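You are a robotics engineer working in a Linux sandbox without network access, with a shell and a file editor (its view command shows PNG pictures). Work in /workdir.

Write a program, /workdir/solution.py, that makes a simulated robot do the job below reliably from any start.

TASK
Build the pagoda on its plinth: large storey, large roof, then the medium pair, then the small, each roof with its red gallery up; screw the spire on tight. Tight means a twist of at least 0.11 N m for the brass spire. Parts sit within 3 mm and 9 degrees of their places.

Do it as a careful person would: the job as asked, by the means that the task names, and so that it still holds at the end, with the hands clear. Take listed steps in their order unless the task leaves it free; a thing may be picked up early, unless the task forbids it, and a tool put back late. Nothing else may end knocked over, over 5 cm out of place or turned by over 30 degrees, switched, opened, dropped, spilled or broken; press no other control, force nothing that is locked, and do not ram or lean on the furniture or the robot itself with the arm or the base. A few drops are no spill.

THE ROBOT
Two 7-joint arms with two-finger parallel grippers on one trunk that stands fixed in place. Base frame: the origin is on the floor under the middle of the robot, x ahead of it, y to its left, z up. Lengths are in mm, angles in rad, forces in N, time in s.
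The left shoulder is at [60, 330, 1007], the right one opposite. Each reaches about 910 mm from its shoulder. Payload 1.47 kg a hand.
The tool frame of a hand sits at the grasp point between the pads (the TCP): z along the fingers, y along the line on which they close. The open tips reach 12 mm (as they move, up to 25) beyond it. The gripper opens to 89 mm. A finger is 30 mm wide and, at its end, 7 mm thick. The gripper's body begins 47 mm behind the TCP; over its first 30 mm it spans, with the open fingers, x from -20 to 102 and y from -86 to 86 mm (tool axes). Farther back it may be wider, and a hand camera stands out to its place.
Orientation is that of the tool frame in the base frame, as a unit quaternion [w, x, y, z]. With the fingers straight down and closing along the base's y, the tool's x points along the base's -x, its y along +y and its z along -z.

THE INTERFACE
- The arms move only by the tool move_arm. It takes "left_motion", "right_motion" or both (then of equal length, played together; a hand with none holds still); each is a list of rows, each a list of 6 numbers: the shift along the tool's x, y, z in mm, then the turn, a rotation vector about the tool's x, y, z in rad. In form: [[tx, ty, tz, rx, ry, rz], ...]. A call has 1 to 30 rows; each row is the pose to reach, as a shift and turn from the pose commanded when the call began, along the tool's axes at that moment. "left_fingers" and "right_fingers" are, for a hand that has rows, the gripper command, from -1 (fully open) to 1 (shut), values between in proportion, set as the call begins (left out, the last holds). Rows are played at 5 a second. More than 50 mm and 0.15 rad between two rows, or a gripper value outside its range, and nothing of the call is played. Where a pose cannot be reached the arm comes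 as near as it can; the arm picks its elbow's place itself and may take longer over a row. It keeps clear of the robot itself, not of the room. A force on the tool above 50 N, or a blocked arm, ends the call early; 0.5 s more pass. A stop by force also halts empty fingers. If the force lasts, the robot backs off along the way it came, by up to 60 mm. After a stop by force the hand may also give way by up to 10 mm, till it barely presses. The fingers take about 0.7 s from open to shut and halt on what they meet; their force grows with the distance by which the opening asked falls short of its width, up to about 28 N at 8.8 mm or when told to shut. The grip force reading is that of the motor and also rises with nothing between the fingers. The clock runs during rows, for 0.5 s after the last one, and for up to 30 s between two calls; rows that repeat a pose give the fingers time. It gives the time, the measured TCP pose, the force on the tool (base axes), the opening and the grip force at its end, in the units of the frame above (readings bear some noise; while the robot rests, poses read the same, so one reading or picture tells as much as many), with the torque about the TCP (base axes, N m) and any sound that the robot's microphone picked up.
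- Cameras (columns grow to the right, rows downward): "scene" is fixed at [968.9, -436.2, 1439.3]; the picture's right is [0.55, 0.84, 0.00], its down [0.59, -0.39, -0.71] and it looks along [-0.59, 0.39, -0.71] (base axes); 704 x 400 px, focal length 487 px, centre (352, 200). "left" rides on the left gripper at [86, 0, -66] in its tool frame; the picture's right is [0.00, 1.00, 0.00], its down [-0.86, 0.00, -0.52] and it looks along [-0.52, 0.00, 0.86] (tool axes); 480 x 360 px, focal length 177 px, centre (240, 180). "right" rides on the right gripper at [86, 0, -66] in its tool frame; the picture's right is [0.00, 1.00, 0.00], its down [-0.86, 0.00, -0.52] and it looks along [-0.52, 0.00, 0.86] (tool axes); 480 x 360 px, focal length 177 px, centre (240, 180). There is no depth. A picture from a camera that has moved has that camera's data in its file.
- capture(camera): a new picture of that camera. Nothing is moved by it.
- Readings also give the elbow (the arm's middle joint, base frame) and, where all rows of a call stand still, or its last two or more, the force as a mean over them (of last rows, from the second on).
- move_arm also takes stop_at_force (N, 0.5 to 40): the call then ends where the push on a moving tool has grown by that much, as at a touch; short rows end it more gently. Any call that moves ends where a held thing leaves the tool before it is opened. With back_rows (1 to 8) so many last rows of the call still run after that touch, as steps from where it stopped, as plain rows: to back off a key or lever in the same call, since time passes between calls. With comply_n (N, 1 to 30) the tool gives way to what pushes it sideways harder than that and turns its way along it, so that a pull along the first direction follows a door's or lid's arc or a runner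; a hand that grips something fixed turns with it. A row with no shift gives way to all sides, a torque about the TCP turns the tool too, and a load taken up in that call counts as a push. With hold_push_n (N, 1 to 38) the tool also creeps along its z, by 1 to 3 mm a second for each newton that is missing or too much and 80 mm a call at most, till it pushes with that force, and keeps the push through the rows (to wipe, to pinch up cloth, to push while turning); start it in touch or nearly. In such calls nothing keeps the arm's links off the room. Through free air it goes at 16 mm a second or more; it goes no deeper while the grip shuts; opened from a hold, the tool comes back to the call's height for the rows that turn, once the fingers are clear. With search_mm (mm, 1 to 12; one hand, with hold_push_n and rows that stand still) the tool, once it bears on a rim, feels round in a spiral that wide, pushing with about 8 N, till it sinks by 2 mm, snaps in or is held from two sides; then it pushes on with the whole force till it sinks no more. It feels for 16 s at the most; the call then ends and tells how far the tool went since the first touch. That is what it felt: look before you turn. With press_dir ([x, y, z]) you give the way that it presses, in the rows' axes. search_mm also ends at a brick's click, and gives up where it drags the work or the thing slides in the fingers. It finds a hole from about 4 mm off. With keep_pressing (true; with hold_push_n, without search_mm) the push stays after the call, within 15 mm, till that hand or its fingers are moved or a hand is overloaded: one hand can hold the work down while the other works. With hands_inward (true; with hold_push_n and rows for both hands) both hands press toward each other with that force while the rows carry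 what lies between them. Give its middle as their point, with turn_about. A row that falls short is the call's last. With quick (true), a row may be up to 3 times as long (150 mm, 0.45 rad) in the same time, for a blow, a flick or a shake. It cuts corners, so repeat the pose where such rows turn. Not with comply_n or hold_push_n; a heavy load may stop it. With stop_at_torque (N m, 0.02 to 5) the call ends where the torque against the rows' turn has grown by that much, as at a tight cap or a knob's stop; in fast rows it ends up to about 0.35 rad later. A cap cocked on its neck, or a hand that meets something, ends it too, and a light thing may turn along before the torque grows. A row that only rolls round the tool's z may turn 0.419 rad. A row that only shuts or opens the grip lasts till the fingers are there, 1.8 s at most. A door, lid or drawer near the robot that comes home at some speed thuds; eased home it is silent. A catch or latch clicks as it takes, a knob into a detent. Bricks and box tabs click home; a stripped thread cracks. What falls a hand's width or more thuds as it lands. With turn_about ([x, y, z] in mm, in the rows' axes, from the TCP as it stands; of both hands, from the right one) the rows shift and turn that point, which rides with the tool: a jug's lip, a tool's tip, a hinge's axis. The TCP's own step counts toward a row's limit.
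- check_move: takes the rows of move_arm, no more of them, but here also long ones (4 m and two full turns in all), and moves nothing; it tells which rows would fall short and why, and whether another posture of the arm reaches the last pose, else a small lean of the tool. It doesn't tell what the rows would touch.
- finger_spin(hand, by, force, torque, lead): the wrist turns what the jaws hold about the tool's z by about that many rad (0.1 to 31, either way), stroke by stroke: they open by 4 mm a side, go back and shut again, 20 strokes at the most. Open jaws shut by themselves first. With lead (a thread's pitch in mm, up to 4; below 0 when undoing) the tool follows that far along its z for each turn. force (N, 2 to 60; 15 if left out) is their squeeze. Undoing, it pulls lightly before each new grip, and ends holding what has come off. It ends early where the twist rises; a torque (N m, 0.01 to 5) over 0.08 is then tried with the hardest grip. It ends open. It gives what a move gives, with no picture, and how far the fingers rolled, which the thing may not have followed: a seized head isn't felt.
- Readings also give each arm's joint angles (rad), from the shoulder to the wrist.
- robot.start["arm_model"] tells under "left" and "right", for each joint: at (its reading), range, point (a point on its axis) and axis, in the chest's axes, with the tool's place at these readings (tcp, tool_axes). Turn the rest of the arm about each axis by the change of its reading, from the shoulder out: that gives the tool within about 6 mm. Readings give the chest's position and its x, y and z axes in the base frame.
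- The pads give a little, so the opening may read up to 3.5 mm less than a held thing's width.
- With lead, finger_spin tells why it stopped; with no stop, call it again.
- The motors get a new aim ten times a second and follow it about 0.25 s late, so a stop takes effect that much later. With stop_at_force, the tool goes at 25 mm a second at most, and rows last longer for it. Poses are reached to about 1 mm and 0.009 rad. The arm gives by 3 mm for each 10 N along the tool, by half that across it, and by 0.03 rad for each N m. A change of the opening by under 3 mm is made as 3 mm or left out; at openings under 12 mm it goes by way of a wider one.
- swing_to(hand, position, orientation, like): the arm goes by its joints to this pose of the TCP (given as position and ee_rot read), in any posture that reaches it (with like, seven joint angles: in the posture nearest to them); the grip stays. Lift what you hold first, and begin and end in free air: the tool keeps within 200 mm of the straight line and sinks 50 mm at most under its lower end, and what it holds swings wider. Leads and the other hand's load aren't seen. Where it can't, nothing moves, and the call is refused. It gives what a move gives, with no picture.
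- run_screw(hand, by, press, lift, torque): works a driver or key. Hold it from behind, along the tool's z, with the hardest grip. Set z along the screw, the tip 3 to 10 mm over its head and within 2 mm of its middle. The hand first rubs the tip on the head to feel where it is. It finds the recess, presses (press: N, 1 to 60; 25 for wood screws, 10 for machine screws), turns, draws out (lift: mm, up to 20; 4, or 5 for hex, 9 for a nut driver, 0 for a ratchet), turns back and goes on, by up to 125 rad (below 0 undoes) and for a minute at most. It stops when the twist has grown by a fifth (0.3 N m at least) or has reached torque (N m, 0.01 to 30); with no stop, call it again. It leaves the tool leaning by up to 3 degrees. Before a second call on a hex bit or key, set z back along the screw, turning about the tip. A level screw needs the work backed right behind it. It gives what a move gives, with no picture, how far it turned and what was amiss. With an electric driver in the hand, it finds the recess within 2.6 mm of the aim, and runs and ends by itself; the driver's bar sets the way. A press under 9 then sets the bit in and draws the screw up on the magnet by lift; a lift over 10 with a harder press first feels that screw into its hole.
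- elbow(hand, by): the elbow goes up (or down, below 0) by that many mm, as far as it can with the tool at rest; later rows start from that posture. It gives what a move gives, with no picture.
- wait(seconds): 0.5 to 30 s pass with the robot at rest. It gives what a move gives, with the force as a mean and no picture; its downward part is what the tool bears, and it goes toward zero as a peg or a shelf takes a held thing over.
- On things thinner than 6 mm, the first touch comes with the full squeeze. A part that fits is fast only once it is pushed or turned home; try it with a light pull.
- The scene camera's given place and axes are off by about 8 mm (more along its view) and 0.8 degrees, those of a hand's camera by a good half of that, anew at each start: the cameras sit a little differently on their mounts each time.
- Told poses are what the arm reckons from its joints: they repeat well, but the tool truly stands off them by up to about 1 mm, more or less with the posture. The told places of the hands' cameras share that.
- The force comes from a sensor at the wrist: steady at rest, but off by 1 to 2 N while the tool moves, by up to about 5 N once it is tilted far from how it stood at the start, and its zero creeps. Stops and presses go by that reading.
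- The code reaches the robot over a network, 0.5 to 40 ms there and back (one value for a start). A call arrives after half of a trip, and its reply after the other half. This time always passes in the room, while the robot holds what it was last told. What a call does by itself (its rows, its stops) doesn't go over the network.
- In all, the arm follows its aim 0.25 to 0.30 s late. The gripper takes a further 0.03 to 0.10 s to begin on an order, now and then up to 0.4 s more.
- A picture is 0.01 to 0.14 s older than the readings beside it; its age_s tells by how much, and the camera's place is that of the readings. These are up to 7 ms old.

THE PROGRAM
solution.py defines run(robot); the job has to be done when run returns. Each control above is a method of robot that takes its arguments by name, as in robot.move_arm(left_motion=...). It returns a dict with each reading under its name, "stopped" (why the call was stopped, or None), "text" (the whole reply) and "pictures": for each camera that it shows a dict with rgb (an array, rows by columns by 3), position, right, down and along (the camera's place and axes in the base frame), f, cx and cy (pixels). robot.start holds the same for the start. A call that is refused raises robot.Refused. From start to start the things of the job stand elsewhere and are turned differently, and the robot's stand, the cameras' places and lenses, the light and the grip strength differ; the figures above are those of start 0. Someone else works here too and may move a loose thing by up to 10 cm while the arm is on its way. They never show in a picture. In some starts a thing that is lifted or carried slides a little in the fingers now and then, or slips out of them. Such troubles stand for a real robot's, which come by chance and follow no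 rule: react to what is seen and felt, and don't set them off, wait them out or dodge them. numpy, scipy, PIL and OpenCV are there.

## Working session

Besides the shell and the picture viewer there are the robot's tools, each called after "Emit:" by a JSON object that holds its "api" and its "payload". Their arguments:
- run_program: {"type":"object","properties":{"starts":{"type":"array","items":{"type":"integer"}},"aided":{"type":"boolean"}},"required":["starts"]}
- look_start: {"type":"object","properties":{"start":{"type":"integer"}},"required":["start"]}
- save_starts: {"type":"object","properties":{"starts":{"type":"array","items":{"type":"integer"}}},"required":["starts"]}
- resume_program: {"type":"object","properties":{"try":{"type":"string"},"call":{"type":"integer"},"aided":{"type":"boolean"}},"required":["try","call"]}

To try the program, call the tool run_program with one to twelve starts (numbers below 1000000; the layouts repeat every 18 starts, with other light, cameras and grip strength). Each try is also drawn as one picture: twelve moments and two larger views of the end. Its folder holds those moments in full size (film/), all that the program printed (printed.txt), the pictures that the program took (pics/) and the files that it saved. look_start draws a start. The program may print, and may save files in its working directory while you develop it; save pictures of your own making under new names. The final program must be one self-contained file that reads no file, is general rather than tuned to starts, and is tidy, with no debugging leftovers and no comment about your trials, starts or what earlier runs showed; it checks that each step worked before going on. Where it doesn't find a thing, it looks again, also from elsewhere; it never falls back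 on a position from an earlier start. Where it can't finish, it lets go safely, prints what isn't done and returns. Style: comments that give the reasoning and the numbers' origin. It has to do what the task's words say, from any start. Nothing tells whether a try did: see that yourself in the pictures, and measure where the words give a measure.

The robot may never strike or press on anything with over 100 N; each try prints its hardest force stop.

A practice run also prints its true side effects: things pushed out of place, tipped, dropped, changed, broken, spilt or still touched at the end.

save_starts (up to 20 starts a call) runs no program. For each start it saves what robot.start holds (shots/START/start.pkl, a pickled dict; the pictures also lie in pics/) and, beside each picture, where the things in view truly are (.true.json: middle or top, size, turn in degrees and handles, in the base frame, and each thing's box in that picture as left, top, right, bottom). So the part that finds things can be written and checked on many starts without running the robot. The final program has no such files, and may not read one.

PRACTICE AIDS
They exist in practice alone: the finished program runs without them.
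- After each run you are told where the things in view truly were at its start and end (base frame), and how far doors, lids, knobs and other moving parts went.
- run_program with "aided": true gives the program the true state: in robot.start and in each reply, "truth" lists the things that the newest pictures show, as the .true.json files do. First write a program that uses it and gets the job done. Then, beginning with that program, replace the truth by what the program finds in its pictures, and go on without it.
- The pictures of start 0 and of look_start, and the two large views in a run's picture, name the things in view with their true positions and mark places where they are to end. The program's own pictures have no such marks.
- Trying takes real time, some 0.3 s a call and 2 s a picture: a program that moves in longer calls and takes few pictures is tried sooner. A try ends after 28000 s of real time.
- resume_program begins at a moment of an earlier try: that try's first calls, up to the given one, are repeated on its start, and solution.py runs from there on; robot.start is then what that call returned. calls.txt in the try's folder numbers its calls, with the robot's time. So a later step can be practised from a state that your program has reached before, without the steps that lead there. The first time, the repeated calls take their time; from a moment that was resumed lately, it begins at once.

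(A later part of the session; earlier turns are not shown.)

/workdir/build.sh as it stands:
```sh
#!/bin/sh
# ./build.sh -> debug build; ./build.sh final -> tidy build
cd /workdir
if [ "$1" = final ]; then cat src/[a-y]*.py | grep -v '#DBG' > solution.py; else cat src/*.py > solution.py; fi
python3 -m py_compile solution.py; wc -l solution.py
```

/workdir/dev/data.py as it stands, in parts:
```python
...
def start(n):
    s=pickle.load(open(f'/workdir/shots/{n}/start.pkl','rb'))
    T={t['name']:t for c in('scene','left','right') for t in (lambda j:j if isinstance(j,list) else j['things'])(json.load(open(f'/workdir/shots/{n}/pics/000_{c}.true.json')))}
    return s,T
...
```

Emit:
{"api": "run_program", "payload": {"starts": [54,55,57,58,59,61,63,64,65,67,69,71], "aided": true}}

```text
start 54: the program ran to its end; ended at 607 s after 362 calls; force stops 0; side effects: none; picture: runs/030_start54/film.png
truly, at the start (base frame, mm): pagoda plinth middle [603.0, -128.0, 853.0], turned -83.0 degrees; large pagoda storey middle [603.0, -324.0, 776.0], turned -166.0 degrees; large pagoda roof middle [611.0, 12.0, 772.0], turned -87.0 degrees; medium pagoda storey middle [481.0, 41.0, 774.0], turned -8.0 degrees; medium pagoda roof middle [620.0, -235.0, 772.0], turned -90.0 degrees; small pagoda storey middle [498.0, -287.0, 772.0], turned 117.0 degrees; small pagoda roof middle [495.0, -86.0, 772.0], turned -96.0 degrees; brass spire middle [603.0, 120.0, 769.0], turned -79.0 degrees; cassette middle [740.0, -310.0, 764.0], turned -82.0 degrees; eject key middle [771.0, -534.0, 905.0], slid to -0.0 (shut 0.0, open 8.0); cassette middle [745.0, -180.0, 764.0], turned -100.0 degrees; radio rewind key middle [798.0, -542.0, 970.0], slid to -0.0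 (shut 0.0, open 2.0)
truly, at the end (base frame, mm): pagoda plinth middle [603.0, -128.0, 853.0], turned -83.0 degrees; large pagoda storey middle [603.0, -128.0, 798.0], turned -83.0 degrees; large pagoda roof middle [603.0, -129.0, 825.0], turned -83.0 degrees; medium pagoda storey middle [603.0, -128.0, 851.0], turned 8.0 degrees; medium pagoda roof middle [603.0, -129.0, 876.0], turned -83.0 degrees; small pagoda storey middle [603.0, -129.0, 900.0], turned -173.0 degrees; small pagoda roof middle [603.0, -128.0, 924.0], turned -83.0 degrees; brass spire middle [603.0, -128.0, 971.0], turned 136.0 degrees; fabric mist bottle middle [660.0, -604.0, 1191.0], turned -100.0 degrees
truly, parts that move: eject key slides from 0 (shut) to 8 (open) mm: -0 at the start, -0 to -0 on the way, -0 at the end; radio rewind key slides from 0 (shut) to 2 (open) mm: -0 at the start, -0 to -0 on the way, -0 at the end; right bench drawer slides from 0 (shut) to 320 (open) mm: 0 at the start, 0 to 0 on the way, 0 at the end; disc player play key slides from 0 (shut) to 2 (open) mm: -0 at the start, -0 to -0 on the way, -0 at the end; disc player skip key slides from 0 (shut) to 2 (open) mm: -0 at the start, -0 to -0 on the way, -0 at the end; cassette tray slides from 0 (shut) to 86 (open) mm: 0.3 at the start, 0.3 to 0.3 on the way, 0.3 at the end; disc player open catch slides from 0 (shut) to 6 (open) mm: -0 at the start, -0 to -0 on the way, -0 at the end; radio volume dial turns from 0 (shut) to 270 (open) degrees: 0 at the start, 0 to 0 on the way, 0 at the end
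159  276 TROUBLE the small roof is not where it should be
The spire has taken a twist of 0.33 N m.
The pagoda is built and its spire is tight.
calls 362 t 607.2 cpu 87 real 1047

start 55: the program ran to its end; ended at 581 s after 360 calls; force stops 0; side effects: none; picture: runs/030_start55/film.png
truly, at the start (base frame, mm): pagoda plinth middle [682.0, -41.0, 853.0], turned -89.0 degrees; large pagoda storey middle [566.0, -204.0, 776.0], turned -93.0 degrees; large pagoda roof middle [671.0, 123.0, 772.0], turned -109.0 degrees; medium pagoda storey middle [654.0, 226.0, 774.0], turned 91.0 degrees; medium pagoda roof middle [668.0, -186.0, 772.0], turned -96.0 degrees; small pagoda storey middle [551.0, -277.0, 772.0], turned 83.0 degrees; small pagoda roof middle [560.0, -53.0, 772.0], turned -118.0 degrees; brass spire middle [551.0, 53.0, 769.0], turned 117.0 degrees
truly, at the end (base frame, mm): pagoda plinth middle [682.0, -41.0, 853.0], turned -90.0 degrees; large pagoda storey middle [682.0, -42.0, 798.0], turned -90.0 degrees; large pagoda roof middle [682.0, -42.0, 825.0], turned -90.0 degrees; medium pagoda storey middle [682.0, -42.0, 851.0], turned 90.0 degrees; medium pagoda roof middle [682.0, -42.0, 876.0], turned -90.0 degrees; small pagoda roof middle [682.0, -41.0, 924.0], turned -89.0 degrees; brass spire middle [682.0, -41.0, 971.0], turned -147.0 degrees
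truly, parts that move: right bench drawer slides from 0 (shut) to 320 (open) mm: 0 at the start, 0 to 0 on the way, 0 at the end; disc player open catch slides from 0 (shut) to 6 (open) mm: -0 at the start, -0 to -0 on the way, -0 at the end; disc player play key slides from 0 (shut) to 2 (open) mm: -0 at the start, -0 to -0 on the way, -0 at the end; eject key slides from 0 (shut) to 8 (open) mm: -0 at the start, -0 to -0 on the way, -0 at the end; disc player skip key slides from 0 (shut) to 2 (open) mm: -0 at the start, -0 to -0 on the way, -0 at the end; disc player lid turns from 0 (shut) to 100 (open) degrees: 0.1 at the start, 0.1 to 0.1 on the way, 0.1 at the end; radio tuning dial turns from 0 (shut) to 280 (open) degrees: 0 at the start, 0 to 0 on the way, 0 at the end; cassette tray slides from 0 (shut) to 86 (open) mm: 0.3 at the start, 0.3 to 0.3 on the way, 0.3 at the end
The spire has taken a twist of 0.31 N m.
The pagoda is built and its spire is tight.
calls 360 t 581.0 cpu 65 real 981

start 57: the program ran to its end; ended at 599 s after 334 calls; force stops 0; side effects: none; picture: runs/030_start57/film.png
truly, at the start (base frame, mm): pagoda plinth middle [582.0, -11.0, 853.0], turned -95.0 degrees; large pagoda storey middle [460.0, -108.0, 776.0], turned -98.0 degrees; large pagoda roof middle [543.0, 121.0, 772.0], turned 21.0 degrees; medium pagoda storey middle [486.0, 229.0, 774.0], turned -91.0 degrees; medium pagoda roof middle [562.0, -178.0, 772.0], turned 103.0 degrees; small pagoda storey middle [437.0, -197.0, 772.0], turned -30.0 degrees; small pagoda roof middle [471.0, -6.0, 772.0], turned -92.0 degrees; brass spire middle [558.0, 237.0, 769.0], turned -148.0 degrees; new paperback middle [708.0, 92.0, 782.0],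 turned -97.0 degrees; paperback book middle [705.0, 90.0, 768.0], turned -84.0 degrees; recipe card middle [695.0, 260.0, 761.0], turned -86.0 degrees
truly, at the end (base frame, mm): pagoda plinth middle [584.0, -11.0, 853.0], turned -98.0 degrees; large pagoda roof middle [584.0, -11.0, 825.0], turned -8.0 degrees; medium pagoda roof middle [584.0, -11.0, 876.0], turned 82.0 degrees; small pagoda storey middle [584.0, -10.0, 900.0], turned 173.0 degrees; small pagoda roof middle [584.0, -11.0, 924.0], turned -96.0 degrees; brass spire middle [584.0, -11.0, 971.0], turned -134.0 degrees
truly, parts that move: right bench drawer slides from 0 (shut) to 320 (open) mm: 0 at the start, 0 to 0 on the way, 0 at the end; disc player open catch slides from 0 (shut) to 6 (open) mm: -0 at the start, -0 to -0 on the way, -0 at the end; disc player play key slides from 0 (shut) to 2 (open) mm: -0 at the start, -0 to -0 on the way, -0 at the end; disc player skip key slides from 0 (shut) to 2 (open) mm: -0 at the start, -0 to -0 on the way, -0 at the end; eject key slides from 0 (shut) to 8 (open) mm: -0 at the start, -0 to -0 on the way, -0 at the end; disc player lid turns from 0 (shut) to 100 (open) degrees: 0.1 at the start, 0.1 to 0.1 on the way, 0.1 at the end; radio tuning dial turns from 0 (shut) to 280 (open) degrees: 0 at the start, 0 to 0 on the way, 0 at the end; radio power key slides from 0 (shut) to 2 (open) mm: -0 at the start, -0 to -0 on the way, -0 at the end
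The spire has taken a twist of 0.38 N m.
The pagoda is built and its spire is tight.
calls 334 t 599.5 cpu 79 real 971

start 58: the program ran to its end; ended at 605 s after 356 calls; force stops 0; side effects: none; picture: runs/030_start58/film.png
truly, at the start (base frame, mm): pagoda plinth middle [660.0, 0.0, 853.0], turned -87.0 degrees; large pagoda storey middle [669.0, -211.0, 776.0], turned 4.0 degrees; large pagoda roof middle [650.0, 125.0, 772.0], turned -101.0 degrees; medium pagoda storey middle [624.0, 255.0, 774.0], turned -12.0 degrees; medium pagoda roof middle [668.0, -114.0, 772.0], turned 75.0 degrees; small pagoda storey middle [522.0, -156.0, 772.0], turned 96.0 degrees; small pagoda roof middle [533.0, 53.0, 772.0], turned 5.0 degrees; brass spire middle [559.0, 165.0, 769.0], turned -78.0 degrees
truly, at the end (base frame, mm): pagoda plinth middle [660.0, -2.0, 853.0], turned -88.0 degrees; large pagoda storey middle [660.0, -2.0, 798.0], turned 92.0 degrees; large pagoda roof middle [660.0, -2.0, 825.0], turned -88.0 degrees; medium pagoda storey middle [660.0, -2.0, 851.0], turned 2.0 degrees; medium pagoda roof middle [660.0, -2.0, 876.0], turned 3.0 degrees; small pagoda storey middle [660.0, -2.0, 900.0], turned 93.0 degrees; small pagoda roof middle [660.0, -2.0, 924.0], turned 3.0 degrees; brass spire middle [660.0, -2.0, 971.0], turned 142.0 degrees
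truly, parts that move: right bench drawer slides from 0 (shut) to 320 (open) mm: 0 at the start, 0 to 0 on the way, 0 at the end; disc player play key slides from 0 (shut) to 2 (open) mm: -0 at the start, -0 to -0 on the way, -0 at the end; disc player skip key slides from 0 (shut) to 2 (open) mm: -0 at the start, -0 to -0 on the way, -0 at the end; disc player open catch slides from 0 (shut) to 6 (open) mm: -0 at the start, -0 to -0 on the way, -0 at the end; eject key slides from 0 (shut) to 8 (open) mm: -0 at the start, -0 to -0 on the way, -0 at the end; radio volume dial turns from 0 (shut) to 270 (open) degrees: 0 at the start, 0 to 0 on the way, 0 at the end; radio rewind key slides from 0 (shut) to 2 (open) mm: -0 at the start, -0 to -0 on the way, -0 at the end; disc player lid turns from 0 (shut) to 100 (open) degrees: 0.1 at the start, 0.1 to 0.1 on the way, 0.1 at the end
The spire has taken a twist of 0.27 N m.
The pagoda is built and its spire is tight.
calls 356 t 605.2 cpu 80 real 1044

start 59: the program ran to its end; ended at 543 s after 319 calls; force stops 0; side effects: none; picture: runs/030_start59/film.png
truly, at the start (base frame, mm): pagoda plinth middle [578.0, 150.0, 853.0], turned 2.0 degrees; large pagoda storey middle [556.0, 42.0, 776.0], turned -41.0 degrees; large pagoda roof middle [453.0, 185.0, 772.0], turned -169.0 degrees; medium pagoda storey middle [592.0, 275.0, 774.0], turned -158.0 degrees; medium pagoda roof middle [576.0, -76.0, 772.0], turned -179.0 degrees; small pagoda storey middle [462.0, 87.0, 772.0], turned -2.0 degrees; small pagoda roof middle [544.0, 374.0, 772.0], turned 174.0 degrees; brass spire middle [391.0, 309.0, 769.0], turned -155.0 degrees; new paperback middle [708.0, 192.0, 782.0], turned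 -97.0 degrees; recipe card middle [695.0, 360.0, 761.0], turned -86.0 degrees; cassette middle [690.0, -110.0, 764.0], turned -82.0 degrees; paperback book middle [705.0, 190.0, 768.0], turned -84.0 degrees
truly, at the end (base frame, mm): pagoda plinth middle [577.0, 148.0, 853.0], turned 3.0 degrees; large pagoda roof middle [577.0, 147.0, 825.0], turned -177.0 degrees; medium pagoda roof middle [577.0, 147.0, 876.0], turned -177.0 degrees; small pagoda roof middle [577.0, 147.0, 924.0], turned -176.0 degrees; brass spire middle [577.0, 148.0, 971.0], turned -180.0 degrees
truly, parts that move: disc player play key slides from 0 (shut) to 2 (open) mm: -0 at the start, -0 to -0 on the way, -0 at the end; disc player open catch slides from 0 (shut) to 6 (open) mm: -0 at the start, -0 to -0 on the way, -0 at the end; disc player skip key slides from 0 (shut) to 2 (open) mm: -0 at the start, -0 to -0 on the way, -0 at the end; right bench drawer slides from 0 (shut) to 320 (open) mm: 0 at the start, 0 to 0 on the way, 0 at the end; eject key slides from 0 (shut) to 8 (open) mm: -0 at the start, -0 to -0 on the way, -0 at the end; disc player lid turns from 0 (shut) to 100 (open) degrees: 0.1 at the start, 0.1 to 0.1 on the way, 0.1 at the end
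The spire has taken a twist of 0.29 N m.
The pagoda is built and its spire is tight.
calls 319 t 542.8 cpu 69 real 908

start 61: the program ran to its end; ended at 645 s after 396 calls; force stops 0; side effects: none; picture: runs/030_start61/film.png
truly, at the start (base frame, mm): pagoda plinth middle [574.0, -100.0, 853.0], turned -72.0 degrees; large pagoda storey middle [439.0, -145.0, 776.0], turned 83.0 degrees; large pagoda roof middle [539.0, 225.0, 772.0], turned 29.0 degrees; medium pagoda storey middle [597.0, 108.0, 774.0], turned 59.0 degrees; medium pagoda roof middle [571.0, -272.0, 772.0], turned 17.0 degrees; small pagoda storey middle [461.0, -224.0, 772.0], turned 129.0 degrees; small pagoda roof middle [450.0, 0.0, 772.0], turned -85.0 degrees; brass spire middle [525.0, 72.0, 769.0], turned 174.0 degrees; cassette middle [690.0, -260.0, 764.0], turned -82.0 degrees; eject key middle [721.0, -484.0, 905.0], slid to -0.0 (shut 0.0, open 8.0); cassette middle [695.0, -130.0, 764.0], turned -100.0 degrees
truly, at the end (base frame, mm): pagoda plinth middle [574.0, -99.0, 853.0], turned -74.0 degrees; large pagoda roof middle [574.0, -100.0, 825.0], turned 16.0 degrees; medium pagoda storey middle [574.0, -100.0, 851.0], turned 106.0 degrees; medium pagoda roof middle [574.0, -100.0, 876.0], turned 17.0 degrees; small pagoda storey middle [574.0, -100.0, 900.0], turned 107.0 degrees; small pagoda roof middle [574.0, -99.0, 924.0], turned -71.0 degrees; brass spire middle [574.0, -99.0, 971.0], turned 153.0 degrees; fabric mist bottle middle [610.0, -554.0, 1191.0], turned -100.0 degrees
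truly, parts that move: eject key slides from 0 (shut) to 8 (open) mm: -0 at the start, -0 to -0 on the way, -0 at the end; disc player open catch slides from 0 (shut) to 6 (open) mm: -0 at the start, -0 to -0 on the way, -0 at the end; right bench drawer slides from 0 (shut) to 320 (open) mm: 0 at the start, 0 to 0 on the way, 0 at the end; disc player play key slides from 0 (shut) to 2 (open) mm: -0 at the start, -0 to -0 on the way, -0 at the end; disc player skip key slides from 0 (shut) to 2 (open) mm: -0 at the start, -0 to -0 on the way, -0 at the end; radio volume dial turns from 0 (shut) to 270 (open) degrees: 0 at the start, 0 to 0 on the way, 0 at the end; radio rewind key slides from 0 (shut) to 2 (open) mm: -0 at the start, -0 to -0 on the way, -0 at the end; radio tuning dial turns from 0 (shut) to 280 (open) degrees: 0 at the start, 0 to 0 on the way, 0 at the end
206  371 refused ^^^
  File "solution.py", line 121, in call
    raise Trouble(f"the robot refused a move ({re
206  371 refused ^^^
  File "solution.py", line 121, in call
    raise Trouble(f"the robot refused a move ({re
207  374 refused ^^^
  File "solution.py", line 121, in call
    raise Trouble(f"the robot refused a move ({re
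210  379 refused ^^^
  File "solution.py", line 121, in call
    raise Trouble(f"the robot refused a move ({re
210  379 refused ^^^
  File "solution.py", line 121, in call
    raise Trouble(f"the robot refused a move ({re
210  379 refused ^^^
  File "solution.py", line 121, in call
    raise Trouble(f"the robot refused a move ({re
211  380 refused ^^^
  File "solution.py", line 121, in call
    raise Trouble(f"the robot refused a move ({re
214  384 TROUBLE no arm has a clear way
239  427 refused ^^^
  File "solution.py", line 121, in call
    raise Trouble(f"the robot refused a move ({re
239  427 refused ^^^
  File "solution.py", line 121, in call
    raise Trouble(f"the robot refused a move ({re
239  427 refused ^^^
  File "solution.py", line 121, in call
    raise Trouble(f"the robot refused a move ({re
The spire has taken a twist of 0.31 N m.
The pagoda is built and its spire is tight.
calls 386 t 645.2 cpu 81 real 1019

start 63: the program ran to its end; ended at 627 s after 377 calls; force stops 0; side effects: none; picture: runs/030_start63/film.png
truly, at the start (base frame, mm): pagoda plinth middle [662.0, -100.0, 853.0], turned -118.0 degrees; large pagoda storey middle [552.0, -163.0, 776.0], turned -90.0 degrees; large pagoda roof middle [647.0, 50.0, 772.0], turned -72.0 degrees; medium pagoda storey middle [543.0, 76.0, 774.0], turned 148.0 degrees; medium pagoda roof middle [686.0, -222.0, 772.0], turned 4.0 degrees; small pagoda storey middle [571.0, -275.0, 772.0], turned -42.0 degrees; small pagoda roof middle [543.0, -83.0, 772.0], turned -165.0 degrees; brass spire middle [541.0, 202.0, 769.0], turned -40.0 degrees; new paperback middle [808.0, 42.0, 782.0], turned -97.0 degrees; recipe card middle [795.0, 210.0, 761.0], turned -86.0 degrees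; paperback book middle [805.0, 40.0, 768.0], turned -84.0 degrees
truly, at the end (base frame, mm): pagoda plinth middle [661.0, -101.0, 853.0], turned -120.0 degrees; large pagoda roof middle [661.0, -101.0, 825.0], turned -121.0 degrees; medium pagoda roof middle [661.0, -100.0, 876.0], turned 60.0 degrees; small pagoda roof middle [660.0, -101.0, 924.0], turned -120.0 degrees; brass spire middle [661.0, -101.0, 971.0], turned 156.0 degrees
truly, parts that move: right bench drawer slides from 0 (shut) to 320 (open) mm: 0 at the start, 0 to 0 on the way, 0 at the end; disc player skip key slides from 0 (shut) to 2 (open) mm: -0 at the start, -0 to -0 on the way, -0 at the end; disc player play key slides from 0 (shut) to 2 (open) mm: -0 at the start, -0 to -0 on the way, -0 at the end; disc player open catch slides from 0 (shut) to 6 (open) mm: -0 at the start, -0 to -0 on the way, -0 at the end; eject key slides from 0 (shut) to 8 (open) mm: -0 at the start, -0 to -0 on the way, -0 at the end; radio rewind key slides from 0 (shut) to 2 (open) mm: -0 at the start, -0 to -0 on the way, -0 at the end; disc player lid turns from 0 (shut) to 100 (open) degrees: 0.1 at the start, 0.1 to 0.1 on the way, 0.1 at the end; radio volume dial turns from 0 (shut) to 270 (open) degrees: 0 at the start, 0 to 0 on the way, 0 at the end
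 33   58 TROUBLE the large storey is not where it should be
The spire has taken a twist of 0.32 N m.
The pagoda is built and its spire is tight.
calls 377 t 626.6 cpu 84 real 948

start 64: the program ran to its end; ended at 598 s after 351 calls; force stops 0; side effects: none; picture: runs/030_start64/film.png
truly, at the start (base frame, mm): pagoda plinth middle [510.0, -49.0, 853.0], turned -82.0 degrees; large pagoda storey middle [370.0, -120.0, 776.0], turned -95.0 degrees; large pagoda roof middle [512.0, 73.0, 772.0], turned -94.0 degrees; medium pagoda storey middle [400.0, 118.0, 774.0], turned -58.0 degrees; medium pagoda roof middle [414.0, -227.0, 772.0], turned -179.0 degrees; small pagoda storey middle [544.0, -248.0, 772.0], turned 57.0 degrees; small pagoda roof middle [396.0, -22.0, 772.0], turned 108.0 degrees; brass spire middle [507.0, 175.0, 769.0], turned 112.0 degrees; cassette middle [640.0, -260.0, 764.0], turned -82.0 degrees; cassette middle [645.0, -130.0, 764.0], turned -100.0 degrees; fabric mist bottle middle [560.0, -554.0, 1191.0], turned -100.0 degrees; eject key middle [671.0, -484.0, 905.0], slid to -0.0 (shut 0.0, open 8.0); new paperback middle [658.0, 42.0, 782.0], turned -97.0 degrees; paperback book middle [655.0, 40.0, 768.0], turned -84.0 degrees; cassette middle [730.0, -255.0, 764.0], turned -95.0 degrees; recipe card middle [645.0, 210.0, 761.0], turned -86.0 degrees
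truly, at the end (base frame, mm): pagoda plinth middle [511.0, -49.0, 853.0], turned -83.0 degrees; large pagoda roof middle [510.0, -49.0, 825.0], turned -82.0 degrees; medium pagoda roof middle [510.0, -49.0, 876.0], turned -173.0 degrees; small pagoda storey middle [511.0, -49.0, 900.0], turned -83.0 degrees; small pagoda roof middle [511.0, -49.0, 924.0], turned -172.0 degrees; brass spire middle [511.0, -49.0, 971.0], turned 169.0 degrees; fabric mist bottle middle [560.0, -554.0, 1191.0], turned -100.0 degrees; boxed cassette middle [626.0, -602.0, 1179.0], turned 180.0 degrees; boxed cassette middle [645.0, -601.0, 1179.0], turned 180.0 degrees; boxed cassette middle [663.0, -599.0, 1179.0], turned 180.0 degrees
truly, parts that move: eject key slides from 0 (shut) to 8 (open) mm: -0 at the start, -0 to -0 on the way, -0 at the end; disc player play key slides from 0 (shut) to 2 (open) mm: -0 at the start, -0 to -0 on the way, -0 at the end; right bench drawer slides from 0 (shut) to 320 (open) mm: 0 at the start, 0 to 0 on the way, 0 at the end; disc player open catch slides from 0 (shut) to 6 (open) mm: -0 at the start, -0 to -0 on the way, -0 at the end; disc player skip key slides from 0 (shut) to 2 (open) mm: -0 at the start, -0 to -0 on the way, -0 at the end; radio volume dial turns from 0 (shut) to 270 (open) degrees: 0 at the start, 0 to 0 on the way, 0 at the end; disc player lid turns from 0 (shut) to 100 (open) degrees: 0.1 at the start, 0.1 to 0.1 on the way, 0.1 at the end; cassette tray slides from 0 (shut) to 86 (open) mm: 0.3 at the start, 0.3 to 0.3 on the way, 0.3 at the end
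  6   14 refused ^^^
  File "solution.py", line 121, in call
    raise Trouble(f"the robot refused a move ({re
The spire has taken a twist of 0.31 N m.
The pagoda is built and its spire is tight.
calls 350 t 597.6 cpu 77 real 954

start 65: the program ran to its end; ended at 858 s after 571 calls; force stops 0; side effects: none; picture: runs/030_start65/film.png
truly, at the start (base frame, mm): pagoda plinth middle [640.0, 62.0, 853.0], turned 84.0 degrees; large pagoda storey middle [567.0, -54.0, 776.0], turned -7.0 degrees; large pagoda roof middle [608.0, 185.0, 772.0], turned 100.0 degrees; medium pagoda storey middle [538.0, 296.0, 774.0], turned -6.0 degrees; medium pagoda roof middle [659.0, -61.0, 772.0], turned -102.0 degrees; small pagoda storey middle [533.0, -143.0, 772.0], turned -154.0 degrees; small pagoda roof middle [529.0, 47.0, 772.0], turned -30.0 degrees; brass spire middle [504.0, 210.0, 769.0], turned 174.0 degrees
truly, at the end (base frame, mm): pagoda plinth middle [640.0, 61.0, 853.0], turned 83.0 degrees; large pagoda roof middle [639.0, 61.0, 825.0], turned 83.0 degrees; medium pagoda roof middle [639.0, 61.0, 876.0], turned -96.0 degrees; small pagoda roof middle [640.0, 61.0, 924.0], turned -96.0 degrees; brass spire middle [640.0, 61.0, 971.0], turned 148.0 degrees
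truly, parts that move: right bench drawer slides from 0 (shut) to 320 (open) mm: 0 at the start, 0 to 0 on the way, 0 at the end; disc player open catch slides from 0 (shut) to 6 (open) mm: -0 at the start, -0 to -0 on the way, -0 at the end; eject key slides from 0 (shut) to 8 (open) mm: -0 at the start, -0 to -0 on the way, -0 at the end; disc player lid turns from 0 (shut) to 100 (open) degrees: 0.1 at the start, 0.1 to 0.1 on the way, 0.1 at the end; disc player play key slides from 0 (shut) to 2 (open) mm: -0 at the start, -0 to -0 on the way, -0 at the end; disc player skip key slides from 0 (shut) to 2 (open) mm: -0 at the start, -0 to -0 on the way, -0 at the end; radio volume dial turns from 0 (shut) to 270 (open) degrees: 0 at the start, 0 to 0 on the way, 0 at the end; radio rewind key slides from 0 (shut) to 2 (open) mm: -0 at the start, -0 to -0 on the way, -0 at the end
 67  112 TROUBLE the medium storey is not where it should be
245  450 refused ^^^
  File "solution.py", line 121, in call
    raise Trouble(f"the robot refused a move ({re
246  452 refused ^^^
  File "solution.py", line 121, in call
    raise Trouble(f"the robot refused a move ({re
246  452 refused ^^^
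  File "solution.py", line 121, in call
    raise Trouble(f"the robot refused a move ({re
246  452 refused ^^^
  File "solution.py", line 121, in call
    raise Trouble(f"the robot refused a move ({re
246  452 refused ^^^
  File "solution.py", line 121, in call
    raise Trouble(f"the robot refused a move ({re
246  452 refused ^^^
  File "solution.py", line 121, in call
    raise Trouble(f"the robot refused a move ({re
249  456 TROUBLE no arm has a clear way
272  496 refused ^^^
  File "solution.py", line 121, in call
    raise Trouble(f"the robot refused a move ({re
272  496 refused ^^^
  File "solution.py", line 121, in call
    raise Trouble(f"the robot refused a move ({re
272  496 refused ^^^
  File "solution.py", line 121, in call
    raise Trouble(f"the robot refused a move ({re
272  496 refused ^^^
  File "solution.py", line 121, in call
    raise Trouble(f"the robot refused a move ({re
272  496 refused ^^^
  File "solution.py", line 121, in call
    raise Trouble(f"the robot refused a move ({re
272  496 refused ^^^
  File "solution.py", line 121, in call
    raise Trouble(f"the robot refused a move ({re
276  502 TROUBLE no arm has a clear way
301  545 refused ^^^
  File "solution.py", line 121, in call
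    raise Trouble(f"the robot refused a move ({re
301  545 refused ^^^
  File "solution.py", line 121, in call
    raise Trouble(f"the robot refused a move ({re
301  545 refused ^^^
  File "solution.py", line 121, in call
    raise Trouble(f"the robot refused a move ({re
The spire has taken a twist of 0.27 N m.
The pagoda is built and its spire is tight.
calls 556 t 858.1 cpu 103 real 1413

start 67: the program ran to its end; ended at 620 s after 371 calls; force stops 0; side effects: none; picture: runs/030_start67/film.png
truly, at the start (base frame, mm): pagoda plinth middle [683.0, 66.0, 853.0], turned -180.0 degrees; large pagoda storey middle [576.0, -37.0, 776.0], turned 89.0 degrees; large pagoda roof middle [571.0, 192.0, 772.0], turned 15.0 degrees; medium pagoda storey middle [690.0, 258.0, 774.0], turned 15.0 degrees; medium pagoda roof middle [585.0, -135.0, 772.0], turned -126.0 degrees; small pagoda storey middle [686.0, -36.0, 772.0], turned 160.0 degrees; small pagoda roof middle [566.0, 57.0, 772.0], turned 163.0 degrees; brass spire middle [571.0, 307.0, 769.0], turned 148.0 degrees
truly, at the end (base frame, mm): pagoda plinth middle [684.0, 66.0, 853.0], turned 177.0 degrees; large pagoda roof middle [685.0, 66.0, 825.0], turned -2.0 degrees; medium pagoda storey middle [685.0, 66.0, 851.0], turned -2.0 degrees; medium pagoda roof middle [684.0, 66.0, 876.0], turned -91.0 degrees; small pagoda storey middle [685.0, 66.0, 900.0], turned 87.0 degrees; small pagoda roof middle [684.0, 66.0, 924.0], turned 178.0 degrees; brass spire middle [684.0, 66.0, 971.0], turned -102.0 degrees; new paperback middle [808.0, 142.0, 782.0], turned -97.0 degrees; paperback book middle [805.0, 140.0, 768.0], turned -84.0 degrees; cassette middle [795.0, -30.0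, 764.0], turned -100.0 degrees; cassette middle [790.0, -160.0, 764.0], turned -82.0 degrees; recipe card middle [795.0, 310.0, 761.0], turned -86.0 degrees; disc player play key middle [925.0, -15.0, 801.0], slid to -0.0 (shut 0.0, open 2.0); disc player skip key middle [925.0, -44.0, 801.0], slid to -0.0 (shut 0.0, open 2.0); disc player open catch middle [950.0, -20.0, 807.0], slid to -0.0 (shut 0.0, open 6.0); cassette middle [880.0, -155.0, 764.0], turned -95.0 degrees
truly, parts that move: right bench drawer slides from 0 (shut) to 320 (open) mm: 0 at the start, 0 to 0 on the way, 0 at the end; disc player open catch slides from 0 (shut) to 6 (open) mm: -0 at the start, -0 to -0 on the way, -0 at the end; disc player play key slides from 0 (shut) to 2 (open) mm: -0 at the start, -0 to -0 on the way, -0 at the end; disc player skip key slides from 0 (shut) to 2 (open) mm: -0 at the start, -0 to -0 on the way, -0 at the end; eject key slides from 0 (shut) to 8 (open) mm: -0 at the start, -0 to -0 on the way, -0 at the end; disc player lid turns from 0 (shut) to 100 (open) degrees: 0.1 at the start, 0.1 to 0.1 on the way, 0.1 at the end
 22   36 TROUBLE the large storey is not where it should be
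The spire has taken a twist of 0.28 N m.
364  608 refused ^^^
  File "solution.py", line 121, in call
    raise Trouble(f"the robot refused a move ({re
The pagoda is built and its spire is tight.
calls 370 t 619.9 cpu 86 real 950

start 69: the program ran to its end; ended at 595 s after 351 calls; force stops 2, the hardest at 55 N; side effects: none; picture: runs/030_start69/film.png
truly, at the start (base frame, mm): pagoda plinth middle [535.0, 64.0, 853.0], turned -96.0 degrees; large pagoda storey middle [563.0, -168.0, 776.0], turned 51.0 degrees; large pagoda roof middle [561.0, 227.0, 772.0], turned -58.0 degrees; medium pagoda storey middle [436.0, -36.0, 774.0], turned 10.0 degrees; medium pagoda roof middle [530.0, -50.0, 772.0], turned -96.0 degrees; small pagoda storey middle [452.0, -190.0, 772.0], turned 175.0 degrees; small pagoda roof middle [425.0, 137.0, 772.0], turned -178.0 degrees; brass spire middle [403.0, 363.0, 769.0], turned 128.0 degrees; fabric mist bottle middle [610.0, -454.0, 1191.0], turned -100.0 degrees; new paperback middle [708.0, 142.0, 782.0], turned -97.0 degrees; paperback book middle [705.0, 140.0, 768.0], turned -84.0 degrees; recipe card middle [695.0, 310.0, 761.0], turned -86.0 degrees; cassette middle [690.0, -160.0, 764.0], turned -82.0 degrees
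truly, at the end (base frame, mm): pagoda plinth middle [536.0, 63.0, 853.0], turned -98.0 degrees; large pagoda roof middle [536.0, 63.0, 825.0], turned -98.0 degrees; medium pagoda roof middle [536.0, 64.0, 876.0], turned 172.0 degrees; small pagoda roof middle [535.0, 64.0, 924.0], turned 173.0 degrees; brass spire middle [536.0, 63.0, 971.0], turned 164.0 degrees; fabric mist bottle middle [610.0, -454.0, 1191.0], turned -100.0 degrees
truly, parts that move: eject key slides from 0 (shut) to 8 (open) mm: -0 at the start, -0 to -0 on the way, -0 at the end; right bench drawer slides from 0 (shut) to 320 (open) mm: 0 at the start, 0 to 0 on the way, 0 at the end; disc player play key slides from 0 (shut) to 2 (open) mm: -0 at the start, -0 to -0 on the way, -0 at the end; disc player open catch slides from 0 (shut) to 6 (open) mm: -0 at the start, -0 to -0 on the way, -0 at the end; disc player skip key slides from 0 (shut) to 2 (open) mm: -0 at the start, -0 to -0 on the way, -0 at the end; radio rewind key slides from 0 (shut) to 2 (open) mm: -0 at the start, -0 to -0 on the way, -0 at the end; radio play key slides from 0 (shut) to 2 (open) mm: -0 at the start, -0 to -0 on the way, -0 at the end; disc player lid turns from 0 (shut) to 100 (open) degrees: 0.1 at the start, 0.1 to 0.1 on the way, 0.1 at the end
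  5   14 TROUBLE bump
  7   18 refused ^^^
  File "solution.py", line 121, in call
    raise Trouble(f"the robot refused a move ({re
 77  129 TROUBLE a move was stopped in row 4 (left hand): the held thing left the tool; the commanded pose is 
The spire has taken a twist of 0.29 N m.
The pagoda is built and its spire is tight.
calls 350 t 594.8 cpu 78 real 971

start 71: the program ran to its end; ended at 662 s after 399 calls; force stops 0; side effects: none; picture: runs/030_start71/film.png
truly, at the start (base frame, mm): pagoda plinth middle [580.0, 23.0, 853.0], turned -88.0 degrees; large pagoda storey middle [578.0, -184.0, 776.0], turned 0.0 degrees; large pagoda roof middle [580.0, 170.0, 772.0], turned -89.0 degrees; medium pagoda storey middle [547.0, 348.0, 774.0], turned -170.0 degrees; medium pagoda roof middle [559.0, -92.0, 772.0], turned -91.0 degrees; small pagoda storey middle [465.0, -168.0, 772.0], turned -54.0 degrees; small pagoda roof middle [464.0, -74.0, 772.0], turned 81.0 degrees; brass spire middle [451.0, 101.0, 769.0], turned 72.0 degrees; new paperback middle [708.0, 142.0, 782.0], turned -97.0 degrees; paperback book middle [705.0, 140.0, 768.0], turned -84.0 degrees; recipe card middle [695.0, 310.0, 761.0], turned -86.0 degrees; right bench drawer middle [589.0, 135.0, 645.0], slid to 0.0 (shut 0.0, open 320.0); fabric mist bottle middle [610.0, -454.0, 1191.0], turned -100.0 degrees; cassette middle [695.0, -30.0, 764.0], turned -100.0 degrees
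truly, at the end (base frame, mm): pagoda plinth middle [580.0, 23.0, 853.0], turned -90.0 degrees; large pagoda roof middle [580.0, 23.0, 825.0], turned -90.0 degrees; medium pagoda roof middle [580.0, 23.0, 876.0], turned -90.0 degrees; small pagoda roof middle [580.0, 23.0, 924.0], turned 92.0 degrees; brass spire middle [580.0, 23.0, 971.0], turned -108.0 degrees; fabric mist bottle middle [610.0, -454.0, 1191.0], turned -100.0 degrees
truly, parts that move: right bench drawer slides from 0 (shut) to 320 (open) mm: 0 at the start, 0 to 0 on the way, 0 at the end; disc player play key slides from 0 (shut) to 2 (open) mm: -0 at the start, -0 to -0 on the way, -0 at the end; disc player skip key slides from 0 (shut) to 2 (open) mm: -0 at the start, -0 to -0 on the way, -0 at the end; disc player open catch slides from 0 (shut) to 6 (open) mm: -0 at the start, -0 to -0 on the way, -0 at the end; radio rewind key slides from 0 (shut) to 2 (open) mm: -0 at the start, -0 to -0 on the way, -0 at the end; eject key slides from 0 (shut) to 8 (open) mm: -0 at the start, -0 to -0 on the way, -0 at the end; radio power key slides from 0 (shut) to 2 (open) mm: -0 at the start, -0 to -0 on the way, -0 at the end; cassette tray slides from 0 (shut) to 86 (open) mm: 0.3 at the start, 0.3 to 0.3 on the way, 0.3 at the end
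 22   35 TROUBLE the large storey is not where it should be
214  366 TROUBLE the right camera could not be calibrated
The spire has taken a twist of 0.40 N m.
The pagoda is built and its spire is tight.
calls 399 t 661.7 cpu 92 real 989
```

```bash
cd /workdir && head -30 runs/030_start69/log.txt | cut -c1-330; grep -h -A3 refused runs/030_start6[1457]/log.txt | grep -i "Trouble:" | cut -c1-300 | sort | uniq -c; sed -n 1,12p runs/030_start69/calls.txt | cut -c1-300
```

```text
  3    0 corner [ 384. -225.]
  3    0   find plinth [1.13 0.15](array([537.,  68.]), np.float64(1.0)) large storey [1.17 0.29](array([ 564., -162.]), np.float64(1.0)) large roof [1.41 0.23](array([562., 230.]), np.float64(1.0)) medium storey [1.3 0.6](array([438., -31.]), np.float64(1.0)) medium roof [1.35 0.67](array([531., -44.]), np.float64(1.0)) small s
  3    0   edge right [0.   0.06 0.   0.   0.   0.   0.22 0.79 0.  ]
  3    0   plan right 12 0.07 [ 0.22 -0.98 -0.51  2.34 -0.42  1.7  -2.58]
  5   14      > swing_to stops so far: 1, the hardest at 55 N | stopped (right hand): the force on the tool passed its limit at 55 N (the readings are from after the stop); the commanded pose is now the measured one
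  5   14 TROUBLE bump
  6   16      > swing_to stops so far: 2, the hardest at 55 N | stopped (right hand): the force on the tool passed its limit at 51 N (the readings are from after the stop); the commanded pose is now the measured one
  6   16   plan right 12 0.08 [ 0.03 -0.9  -0.42  2.35 -0.33  1.64 -2.71]
  7   18      > swing_to stops so far: 2, the hardest at 55 N
  7   18 refused ^^^
  File "solution.py", line 121, in call
    raise Trouble(f"the robot refused a move ({refusal})") from refusal
<run_path>.Trouble: the robot refused a move (it found no way there; nothing moved)

  7   18   plan right 17 0.09 [ 0.08 -0.92 -0.45  2.35 -0.35  1.66 -1.63]
  8   19      > swing_to stops so far: 2, the hardest at 55 N
  9   20      > swing_to stops so far: 2, the hardest at 55 N
  9   20   plan left 5 0.27 [ 0.09  0.42  0.58  1.37 -0.23  1.41 -2.66]
 10   23      > swing_to stops so far: 2, the hardest at 55 N
 11   24      > swing_to stops so far: 2, the hardest at 55 N
 12   26      > move_arm stops so far: 2, the hardest at 55 N
 14   28      > move_arm stops so far: 2, the hardest at 55 N
 16   31      > move_arm stops so far: 2, the hardest at 55 N
 18   31   calib 26 mount [-3.52 -0.19 -3.51 -1.54 -1.57 -1.08] [0.31 0.31 0.26] res [0.19 0.32 0.4 ]
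 18   31   calib 26 mount [-3.5  -0.17 -3.52 -1.5  -1.55 -1.22] [0.22 0.27 0.16] res [0.19 0.32 0.4 ]
 18   31 corner [ 384. -231.]
 18   31 large storey
 18   31   state 18
 18   31   plan left 74 1.96 [ 0.21  0.48  0.7   1.63 -0.62  0.62 -2.64]
 19   37      > swing_to stops so far: 2, the hardest at 55 N
     27 <run_path>.Trouble: the robot refused a move (it found no way there; nothing moved)
1 0.1 s capture
2 0.1 s capture
3 0.2 s capture
4 11.2 s swing_to
5 14.2 s swing_to
6 15.6 s swing_to
7 17.5 s swing_to
8 19.0 s swing_to
9 20.5 s swing_to
10 23.0 s swing_to
11 24.2 s swing_to
12 25.9 s move_arm
```

View /workdir/runs/030_start69/film.png

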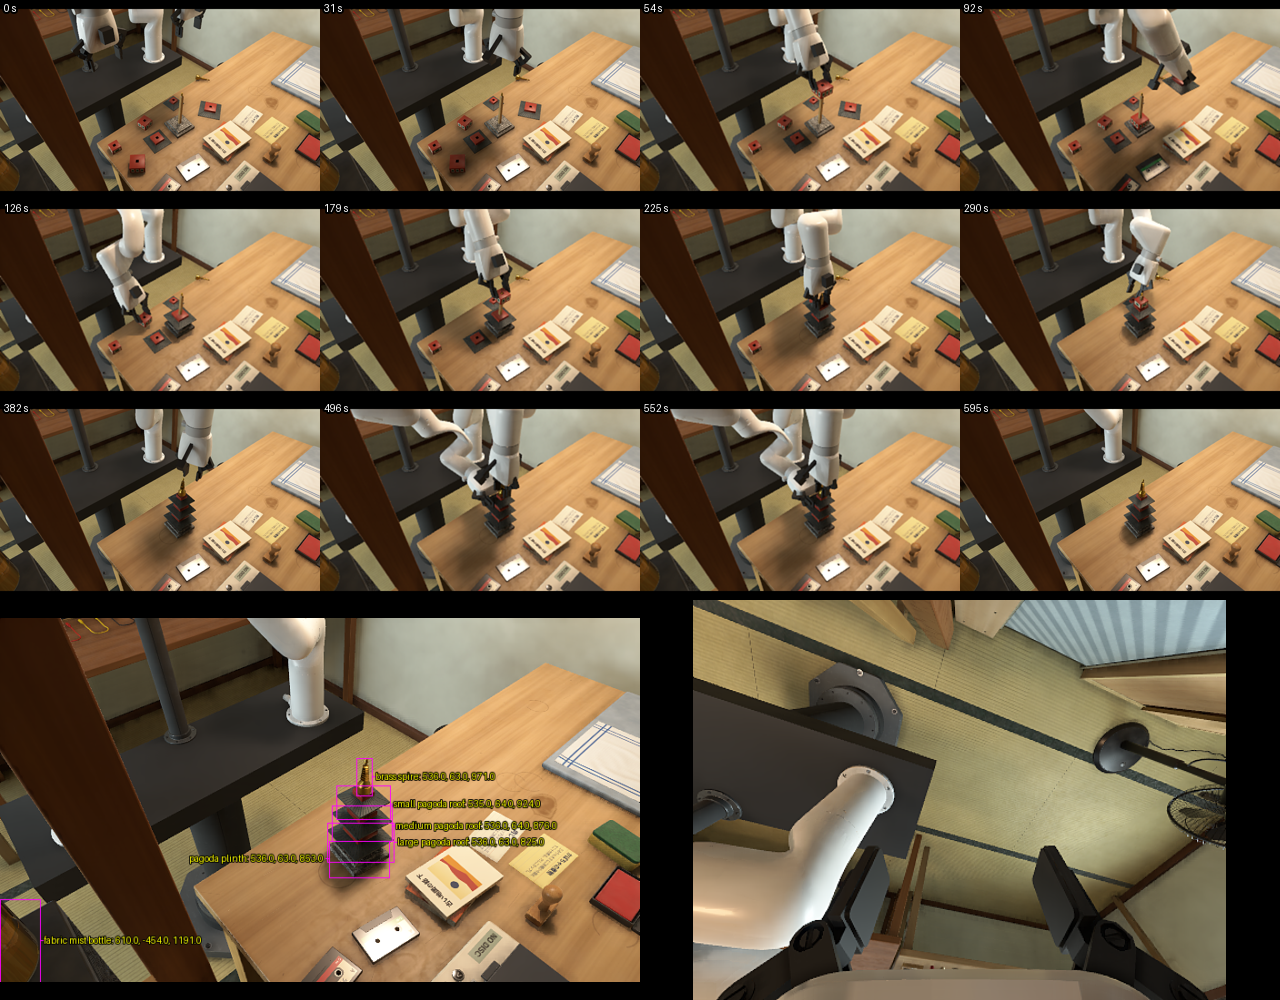

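```bash
cd /workdir && ls runs/030_start69 runs/030_start69/pics | head -20; cat > /tmp/q.py <<'E'
import sys; sys.path.insert(0,'/workdir/dev')
import data; from data import *
from t3 import *
np.set_printoptions(precision=2,suppress=True,linewidth=200)
for n in (15,33,51,69):
    s,T=start(n); print(n,s['right_position'],s['right_ee_rot'],s['right_joint angles'],s['right_elbow'], s['left_position'])
E
python3 /tmp/q.py; cat dev/resume.py; cat dev/mont.py
```

```text
runs/030_start69:
calls.txt
film
film.png
log.txt
notes.pkl
pics
printed.txt
solution.py
states.pkl

runs/030_start69/pics:
000_left.json
000_left.png
000_right.json
000_right.png
000_scene.json
000_scene.png
001_left.json
001_left.png
15 [502.3, -83.1, 1085.1] [-0.001, 0.0, 1.0, -0.001] [0.147, 0.11, 0.391, 1.58, -0.042, 1.463, -2.602] [136.9, -298.0, 1293.0] [340.4, 193.7, 1118.1]
33 [446.0, -123.0, 1017.0] [0.0, 0.0, 1.0, 0.0] [0.71, -0.134, -0.206, 2.04, -0.03, 1.234, -2.625] [76.1, -331.1, 1304.0] [433.6, 311.4, 1062.9]
51 [443.0, -136.0, 1035.2] [0.0, 0.001, 1.0, -0.001] [1.04, -0.194, -0.522, 2.023, -0.101, 1.29, -2.585] [76.0, -354.1, 1303.1] [445.8, 293.0, 1049.6]
69 [374.1, -116.2, 1081.0] [0.0, 0.0, 1.0, 0.0] [1.07, -0.365, -0.386, 2.047, -0.136, 1.435, -2.414] [48.8, -390.9, 1298.0] [412.6, 209.6, 1087.3]
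"""python3 dev/resume.py RUN:CALL ... -> debug solution.py that continues from these states"""
import sys,pickle,base64,os
os.system('/workdir/build.sh')
S=[]
for a in sys.argv[1:]:
    r,c=a.split(':'); st=pickle.load(open(f'/workdir/runs/{r}/states.pkl','rb')); c=max(st) if c=='last' else int(c); S.append(st[c]); print(r,c)
s=open('/workdir/solution.py').read().replace('RESUME = None','RESUME = %r'%base64.b64encode(pickle.dumps(S)).decode())
open('/workdir/solution.py','w').write(s)
import pickle,sys,cv2,numpy as np
def mont(ims,cols,out='/workdir/pics/z.png'):
    h=max(i.shape[0] for i in ims); w=max(i.shape[1] for i in ims)
    ims=[np.pad(i,((0,h-i.shape[0]),(0,w-i.shape[1]),(0,0))) for i in ims]
    while len(ims)%cols: ims.append(np.zeros_like(ims[0]))
    cv2.imwrite(out,np.vstack([np.hstack(ims[j:j+cols]) for j in range(0,len(ims),cols)])[:,:,::-1])
if __name__=='__main__':
    S=pickle.load(open(sys.argv[1]+'/shots.pkl','rb'))
    idx=eval(sys.argv[2]); cols=int(sys.argv[3]); z=float(sys.argv[4]); crop=eval(sys.argv[5]) if len(sys.argv)>5 else (0,0,999,999)
    ims=[]
    for i in idx:
        a=S[i]['rgb'][crop[1]:crop[3],crop[0]:crop[2]]
        a=cv2.resize(a,None,fx=z,fy=z,interpolation=cv2.INTER_CUBIC)
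        cv2.putText(a,f"{i} {S[i]['tag']}",(4,14),0,.5,(255,255,0),1); ims.append(a)
    mont(ims,cols)
```

```bash
cd /workdir && cat > solution.py <<'E'
import numpy as np, cv2
def run(robot):
    s=robot.start
    for k in ('t','right_position','right_ee_rot','right_joint angles','right_contact_force','right_torque','right_elbow'): print(k,s.get(k))
    print(s['text'][:300])
    a=robot.capture(camera='scene')['pictures']['scene']['rgb']; b=robot.capture(camera='right')['pictures']['right']['rgb']; c=robot.capture(camera='left')['pictures']['left']['rgb']
    cv2.imwrite('probe.png',np.hstack([a[:360],b,c])[:,:,::-1])
E
```

```text
(no output)
```

Emit:
{"api": "resume_program", "payload": {"try": "030_start69", "call": 4}}

```text
start 69: the program ran to its end; ended at 11 s after 3 calls; force stops 0; side effects: none; picture: runs/031_start69/film.png
truly, at the start (base frame, mm): pagoda plinth middle [535.0, 64.0, 853.0], turned -96.0 degrees; large pagoda storey middle [563.0, -168.0, 776.0], turned 51.0 degrees; large pagoda roof middle [561.0, 227.0, 772.0], turned -58.0 degrees; medium pagoda storey middle [436.0, -36.0, 774.0], turned 10.0 degrees; medium pagoda roof middle [530.0, -50.0, 772.0], turned -96.0 degrees; small pagoda storey middle [452.0, -190.0, 772.0], turned 175.0 degrees; small pagoda roof middle [425.0, 137.0, 772.0], turned -178.0 degrees; brass spire middle [403.0, 363.0, 769.0], turned 128.0 degrees; fabric mist bottle middle [610.0, -454.0, 1191.0], turned -100.0 degrees; new paperback middle [708.0, 142.0, 782.0], turned -97.0 degrees; paperback book middle [705.0, 140.0, 768.0], turned -84.0 degrees; recipe card middle [695.0, 310.0, 761.0], turned -86.0 degrees; cassette middle [690.0, -160.0, 764.0], turned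 -82.0 degrees
truly, at the end (base frame, mm): pagoda plinth middle [535.0, 64.0, 853.0], turned -96.0 degrees; large pagoda storey middle [563.0, -168.0, 776.0], turned 51.0 degrees; large pagoda roof middle [561.0, 227.0, 772.0], turned -58.0 degrees; medium pagoda storey middle [436.0, -36.0, 774.0], turned 10.0 degrees; medium pagoda roof middle [530.0, -50.0, 772.0], turned -96.0 degrees; small pagoda storey middle [452.0, -190.0, 772.0], turned 175.0 degrees; small pagoda roof middle [425.0, 137.0, 772.0], turned -178.0 degrees; brass spire middle [403.0, 363.0, 769.0], turned 128.0 degrees; fabric mist bottle middle [610.0, -454.0, 1191.0], turned -100.0 degrees; new paperback middle [708.0, 142.0, 782.0], turned -97.0 degrees; paperback book middle [705.0, 140.0, 768.0], turned -84.0 degrees; recipe card middle [695.0, 310.0, 761.0], turned -86.0 degrees
t 11.2
right_position [341.8, -268.0, 1319.6]
right_ee_rot [0.296, 0.096, 0.91, 0.276]
right_joint angles [0.03, -0.387, -0.182, 1.457, -2.642, -1.447, 0.148]
right_contact_force [0.3, -0.4, 0.1]
right_torque [0.07, 0.03, 0.0]
right_elbow [-3.1, -341.0, 1298.2]
t: 11.2
left_position: [412.7, 209.6, 1087.3]
left_ee_rot: [0.001, -0.001, 1.0, -0.002]
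left_contact_force: [0.1, -0.2, 0.1]
left_torque: [0.04, -0.01, 0.01]
left_width: 88.9
left_grip_force: 0.0
left_joint angles: [0.651, -0.372, -0.26, 2.053, -0.093, 1.449, -2.723]
left_elbow: [21.1, 377.1, 1298.1
```

Emit:
{"api": "resume_program", "payload": {"try": "030_start69", "call": 5}}

```text
start 69: the program ran to its end; ended at 14 s after 3 calls; force stops 1, the hardest at 55 N; side effects: none; picture: runs/032_start69/film.png
truly, at the start (base frame, mm): pagoda plinth middle [535.0, 64.0, 853.0], turned -96.0 degrees; large pagoda storey middle [563.0, -168.0, 776.0], turned 51.0 degrees; large pagoda roof middle [561.0, 227.0, 772.0], turned -58.0 degrees; medium pagoda storey middle [436.0, -36.0, 774.0], turned 10.0 degrees; medium pagoda roof middle [530.0, -50.0, 772.0], turned -96.0 degrees; small pagoda storey middle [452.0, -190.0, 772.0], turned 175.0 degrees; small pagoda roof middle [425.0, 137.0, 772.0], turned -178.0 degrees; brass spire middle [403.0, 363.0, 769.0], turned 128.0 degrees; fabric mist bottle middle [610.0, -454.0, 1191.0], turned -100.0 degrees; new paperback middle [708.0, 142.0, 782.0], turned -97.0 degrees; paperback book middle [705.0, 140.0, 768.0], turned -84.0 degrees; recipe card middle [695.0, 310.0, 761.0], turned -86.0 degrees; cassette middle [690.0, -160.0, 764.0], turned -82.0 degrees
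truly, at the end (base frame, mm): pagoda plinth middle [535.0, 64.0, 853.0], turned -96.0 degrees; large pagoda storey middle [563.0, -168.0, 776.0], turned 51.0 degrees; large pagoda roof middle [561.0, 227.0, 772.0], turned -58.0 degrees; medium pagoda storey middle [436.0, -36.0, 774.0], turned 10.0 degrees; medium pagoda roof middle [530.0, -50.0, 772.0], turned -96.0 degrees; small pagoda storey middle [452.0, -190.0, 772.0], turned 175.0 degrees; small pagoda roof middle [425.0, 137.0, 772.0], turned -178.0 degrees; brass spire middle [403.0, 363.0, 769.0], turned 128.0 degrees; fabric mist bottle middle [610.0, -454.0, 1191.0], turned -100.0 degrees; new paperback middle [708.0, 142.0, 782.0], turned -97.0 degrees; wooden tape rack middle [754.0, -506.0, 1257.0], turned -90.0 degrees; boxed cassette middle [695.0, -501.0, 1179.0], turned 180.0 degrees; paperback book middle [705.0, 140.0, 768.0], turned -84.0 degrees; recipe card middle [695.0, 310.0, 761.0], turned -86.0 degrees; boxed cassette middle [713.0, -499.0, 1179.0], turned 180.0 degrees
t 14.2
right_position [479.9, -235.2, 1448.5]
right_ee_rot [0.604, 0.314, 0.618, 0.393]
right_joint angles [0.333, -0.702, -0.127, 2.128, -0.949, 0.155, -1.236]
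right_contact_force [-0.4, 3.4, -1.8]
right_torque [0.36, 0.02, -0.12]
right_elbow [-79.1, -385.0, 1264.2]
t: 14.2
left_position: [412.8, 209.5, 1087.4]
left_ee_rot: [0.001, -0.001, 1.0, -0.002]
left_contact_force: [0.0, 0.1, 0.1]
left_torque: [-0.02, -0.03, 0.01]
left_width: 88.9
left_grip_force: 0.0
left_joint angles: [0.651, -0.372, -0.26, 2.053, -0.093, 1.449, -2.721]
left_elbow: [21.1, 377.1, 1298.1
```

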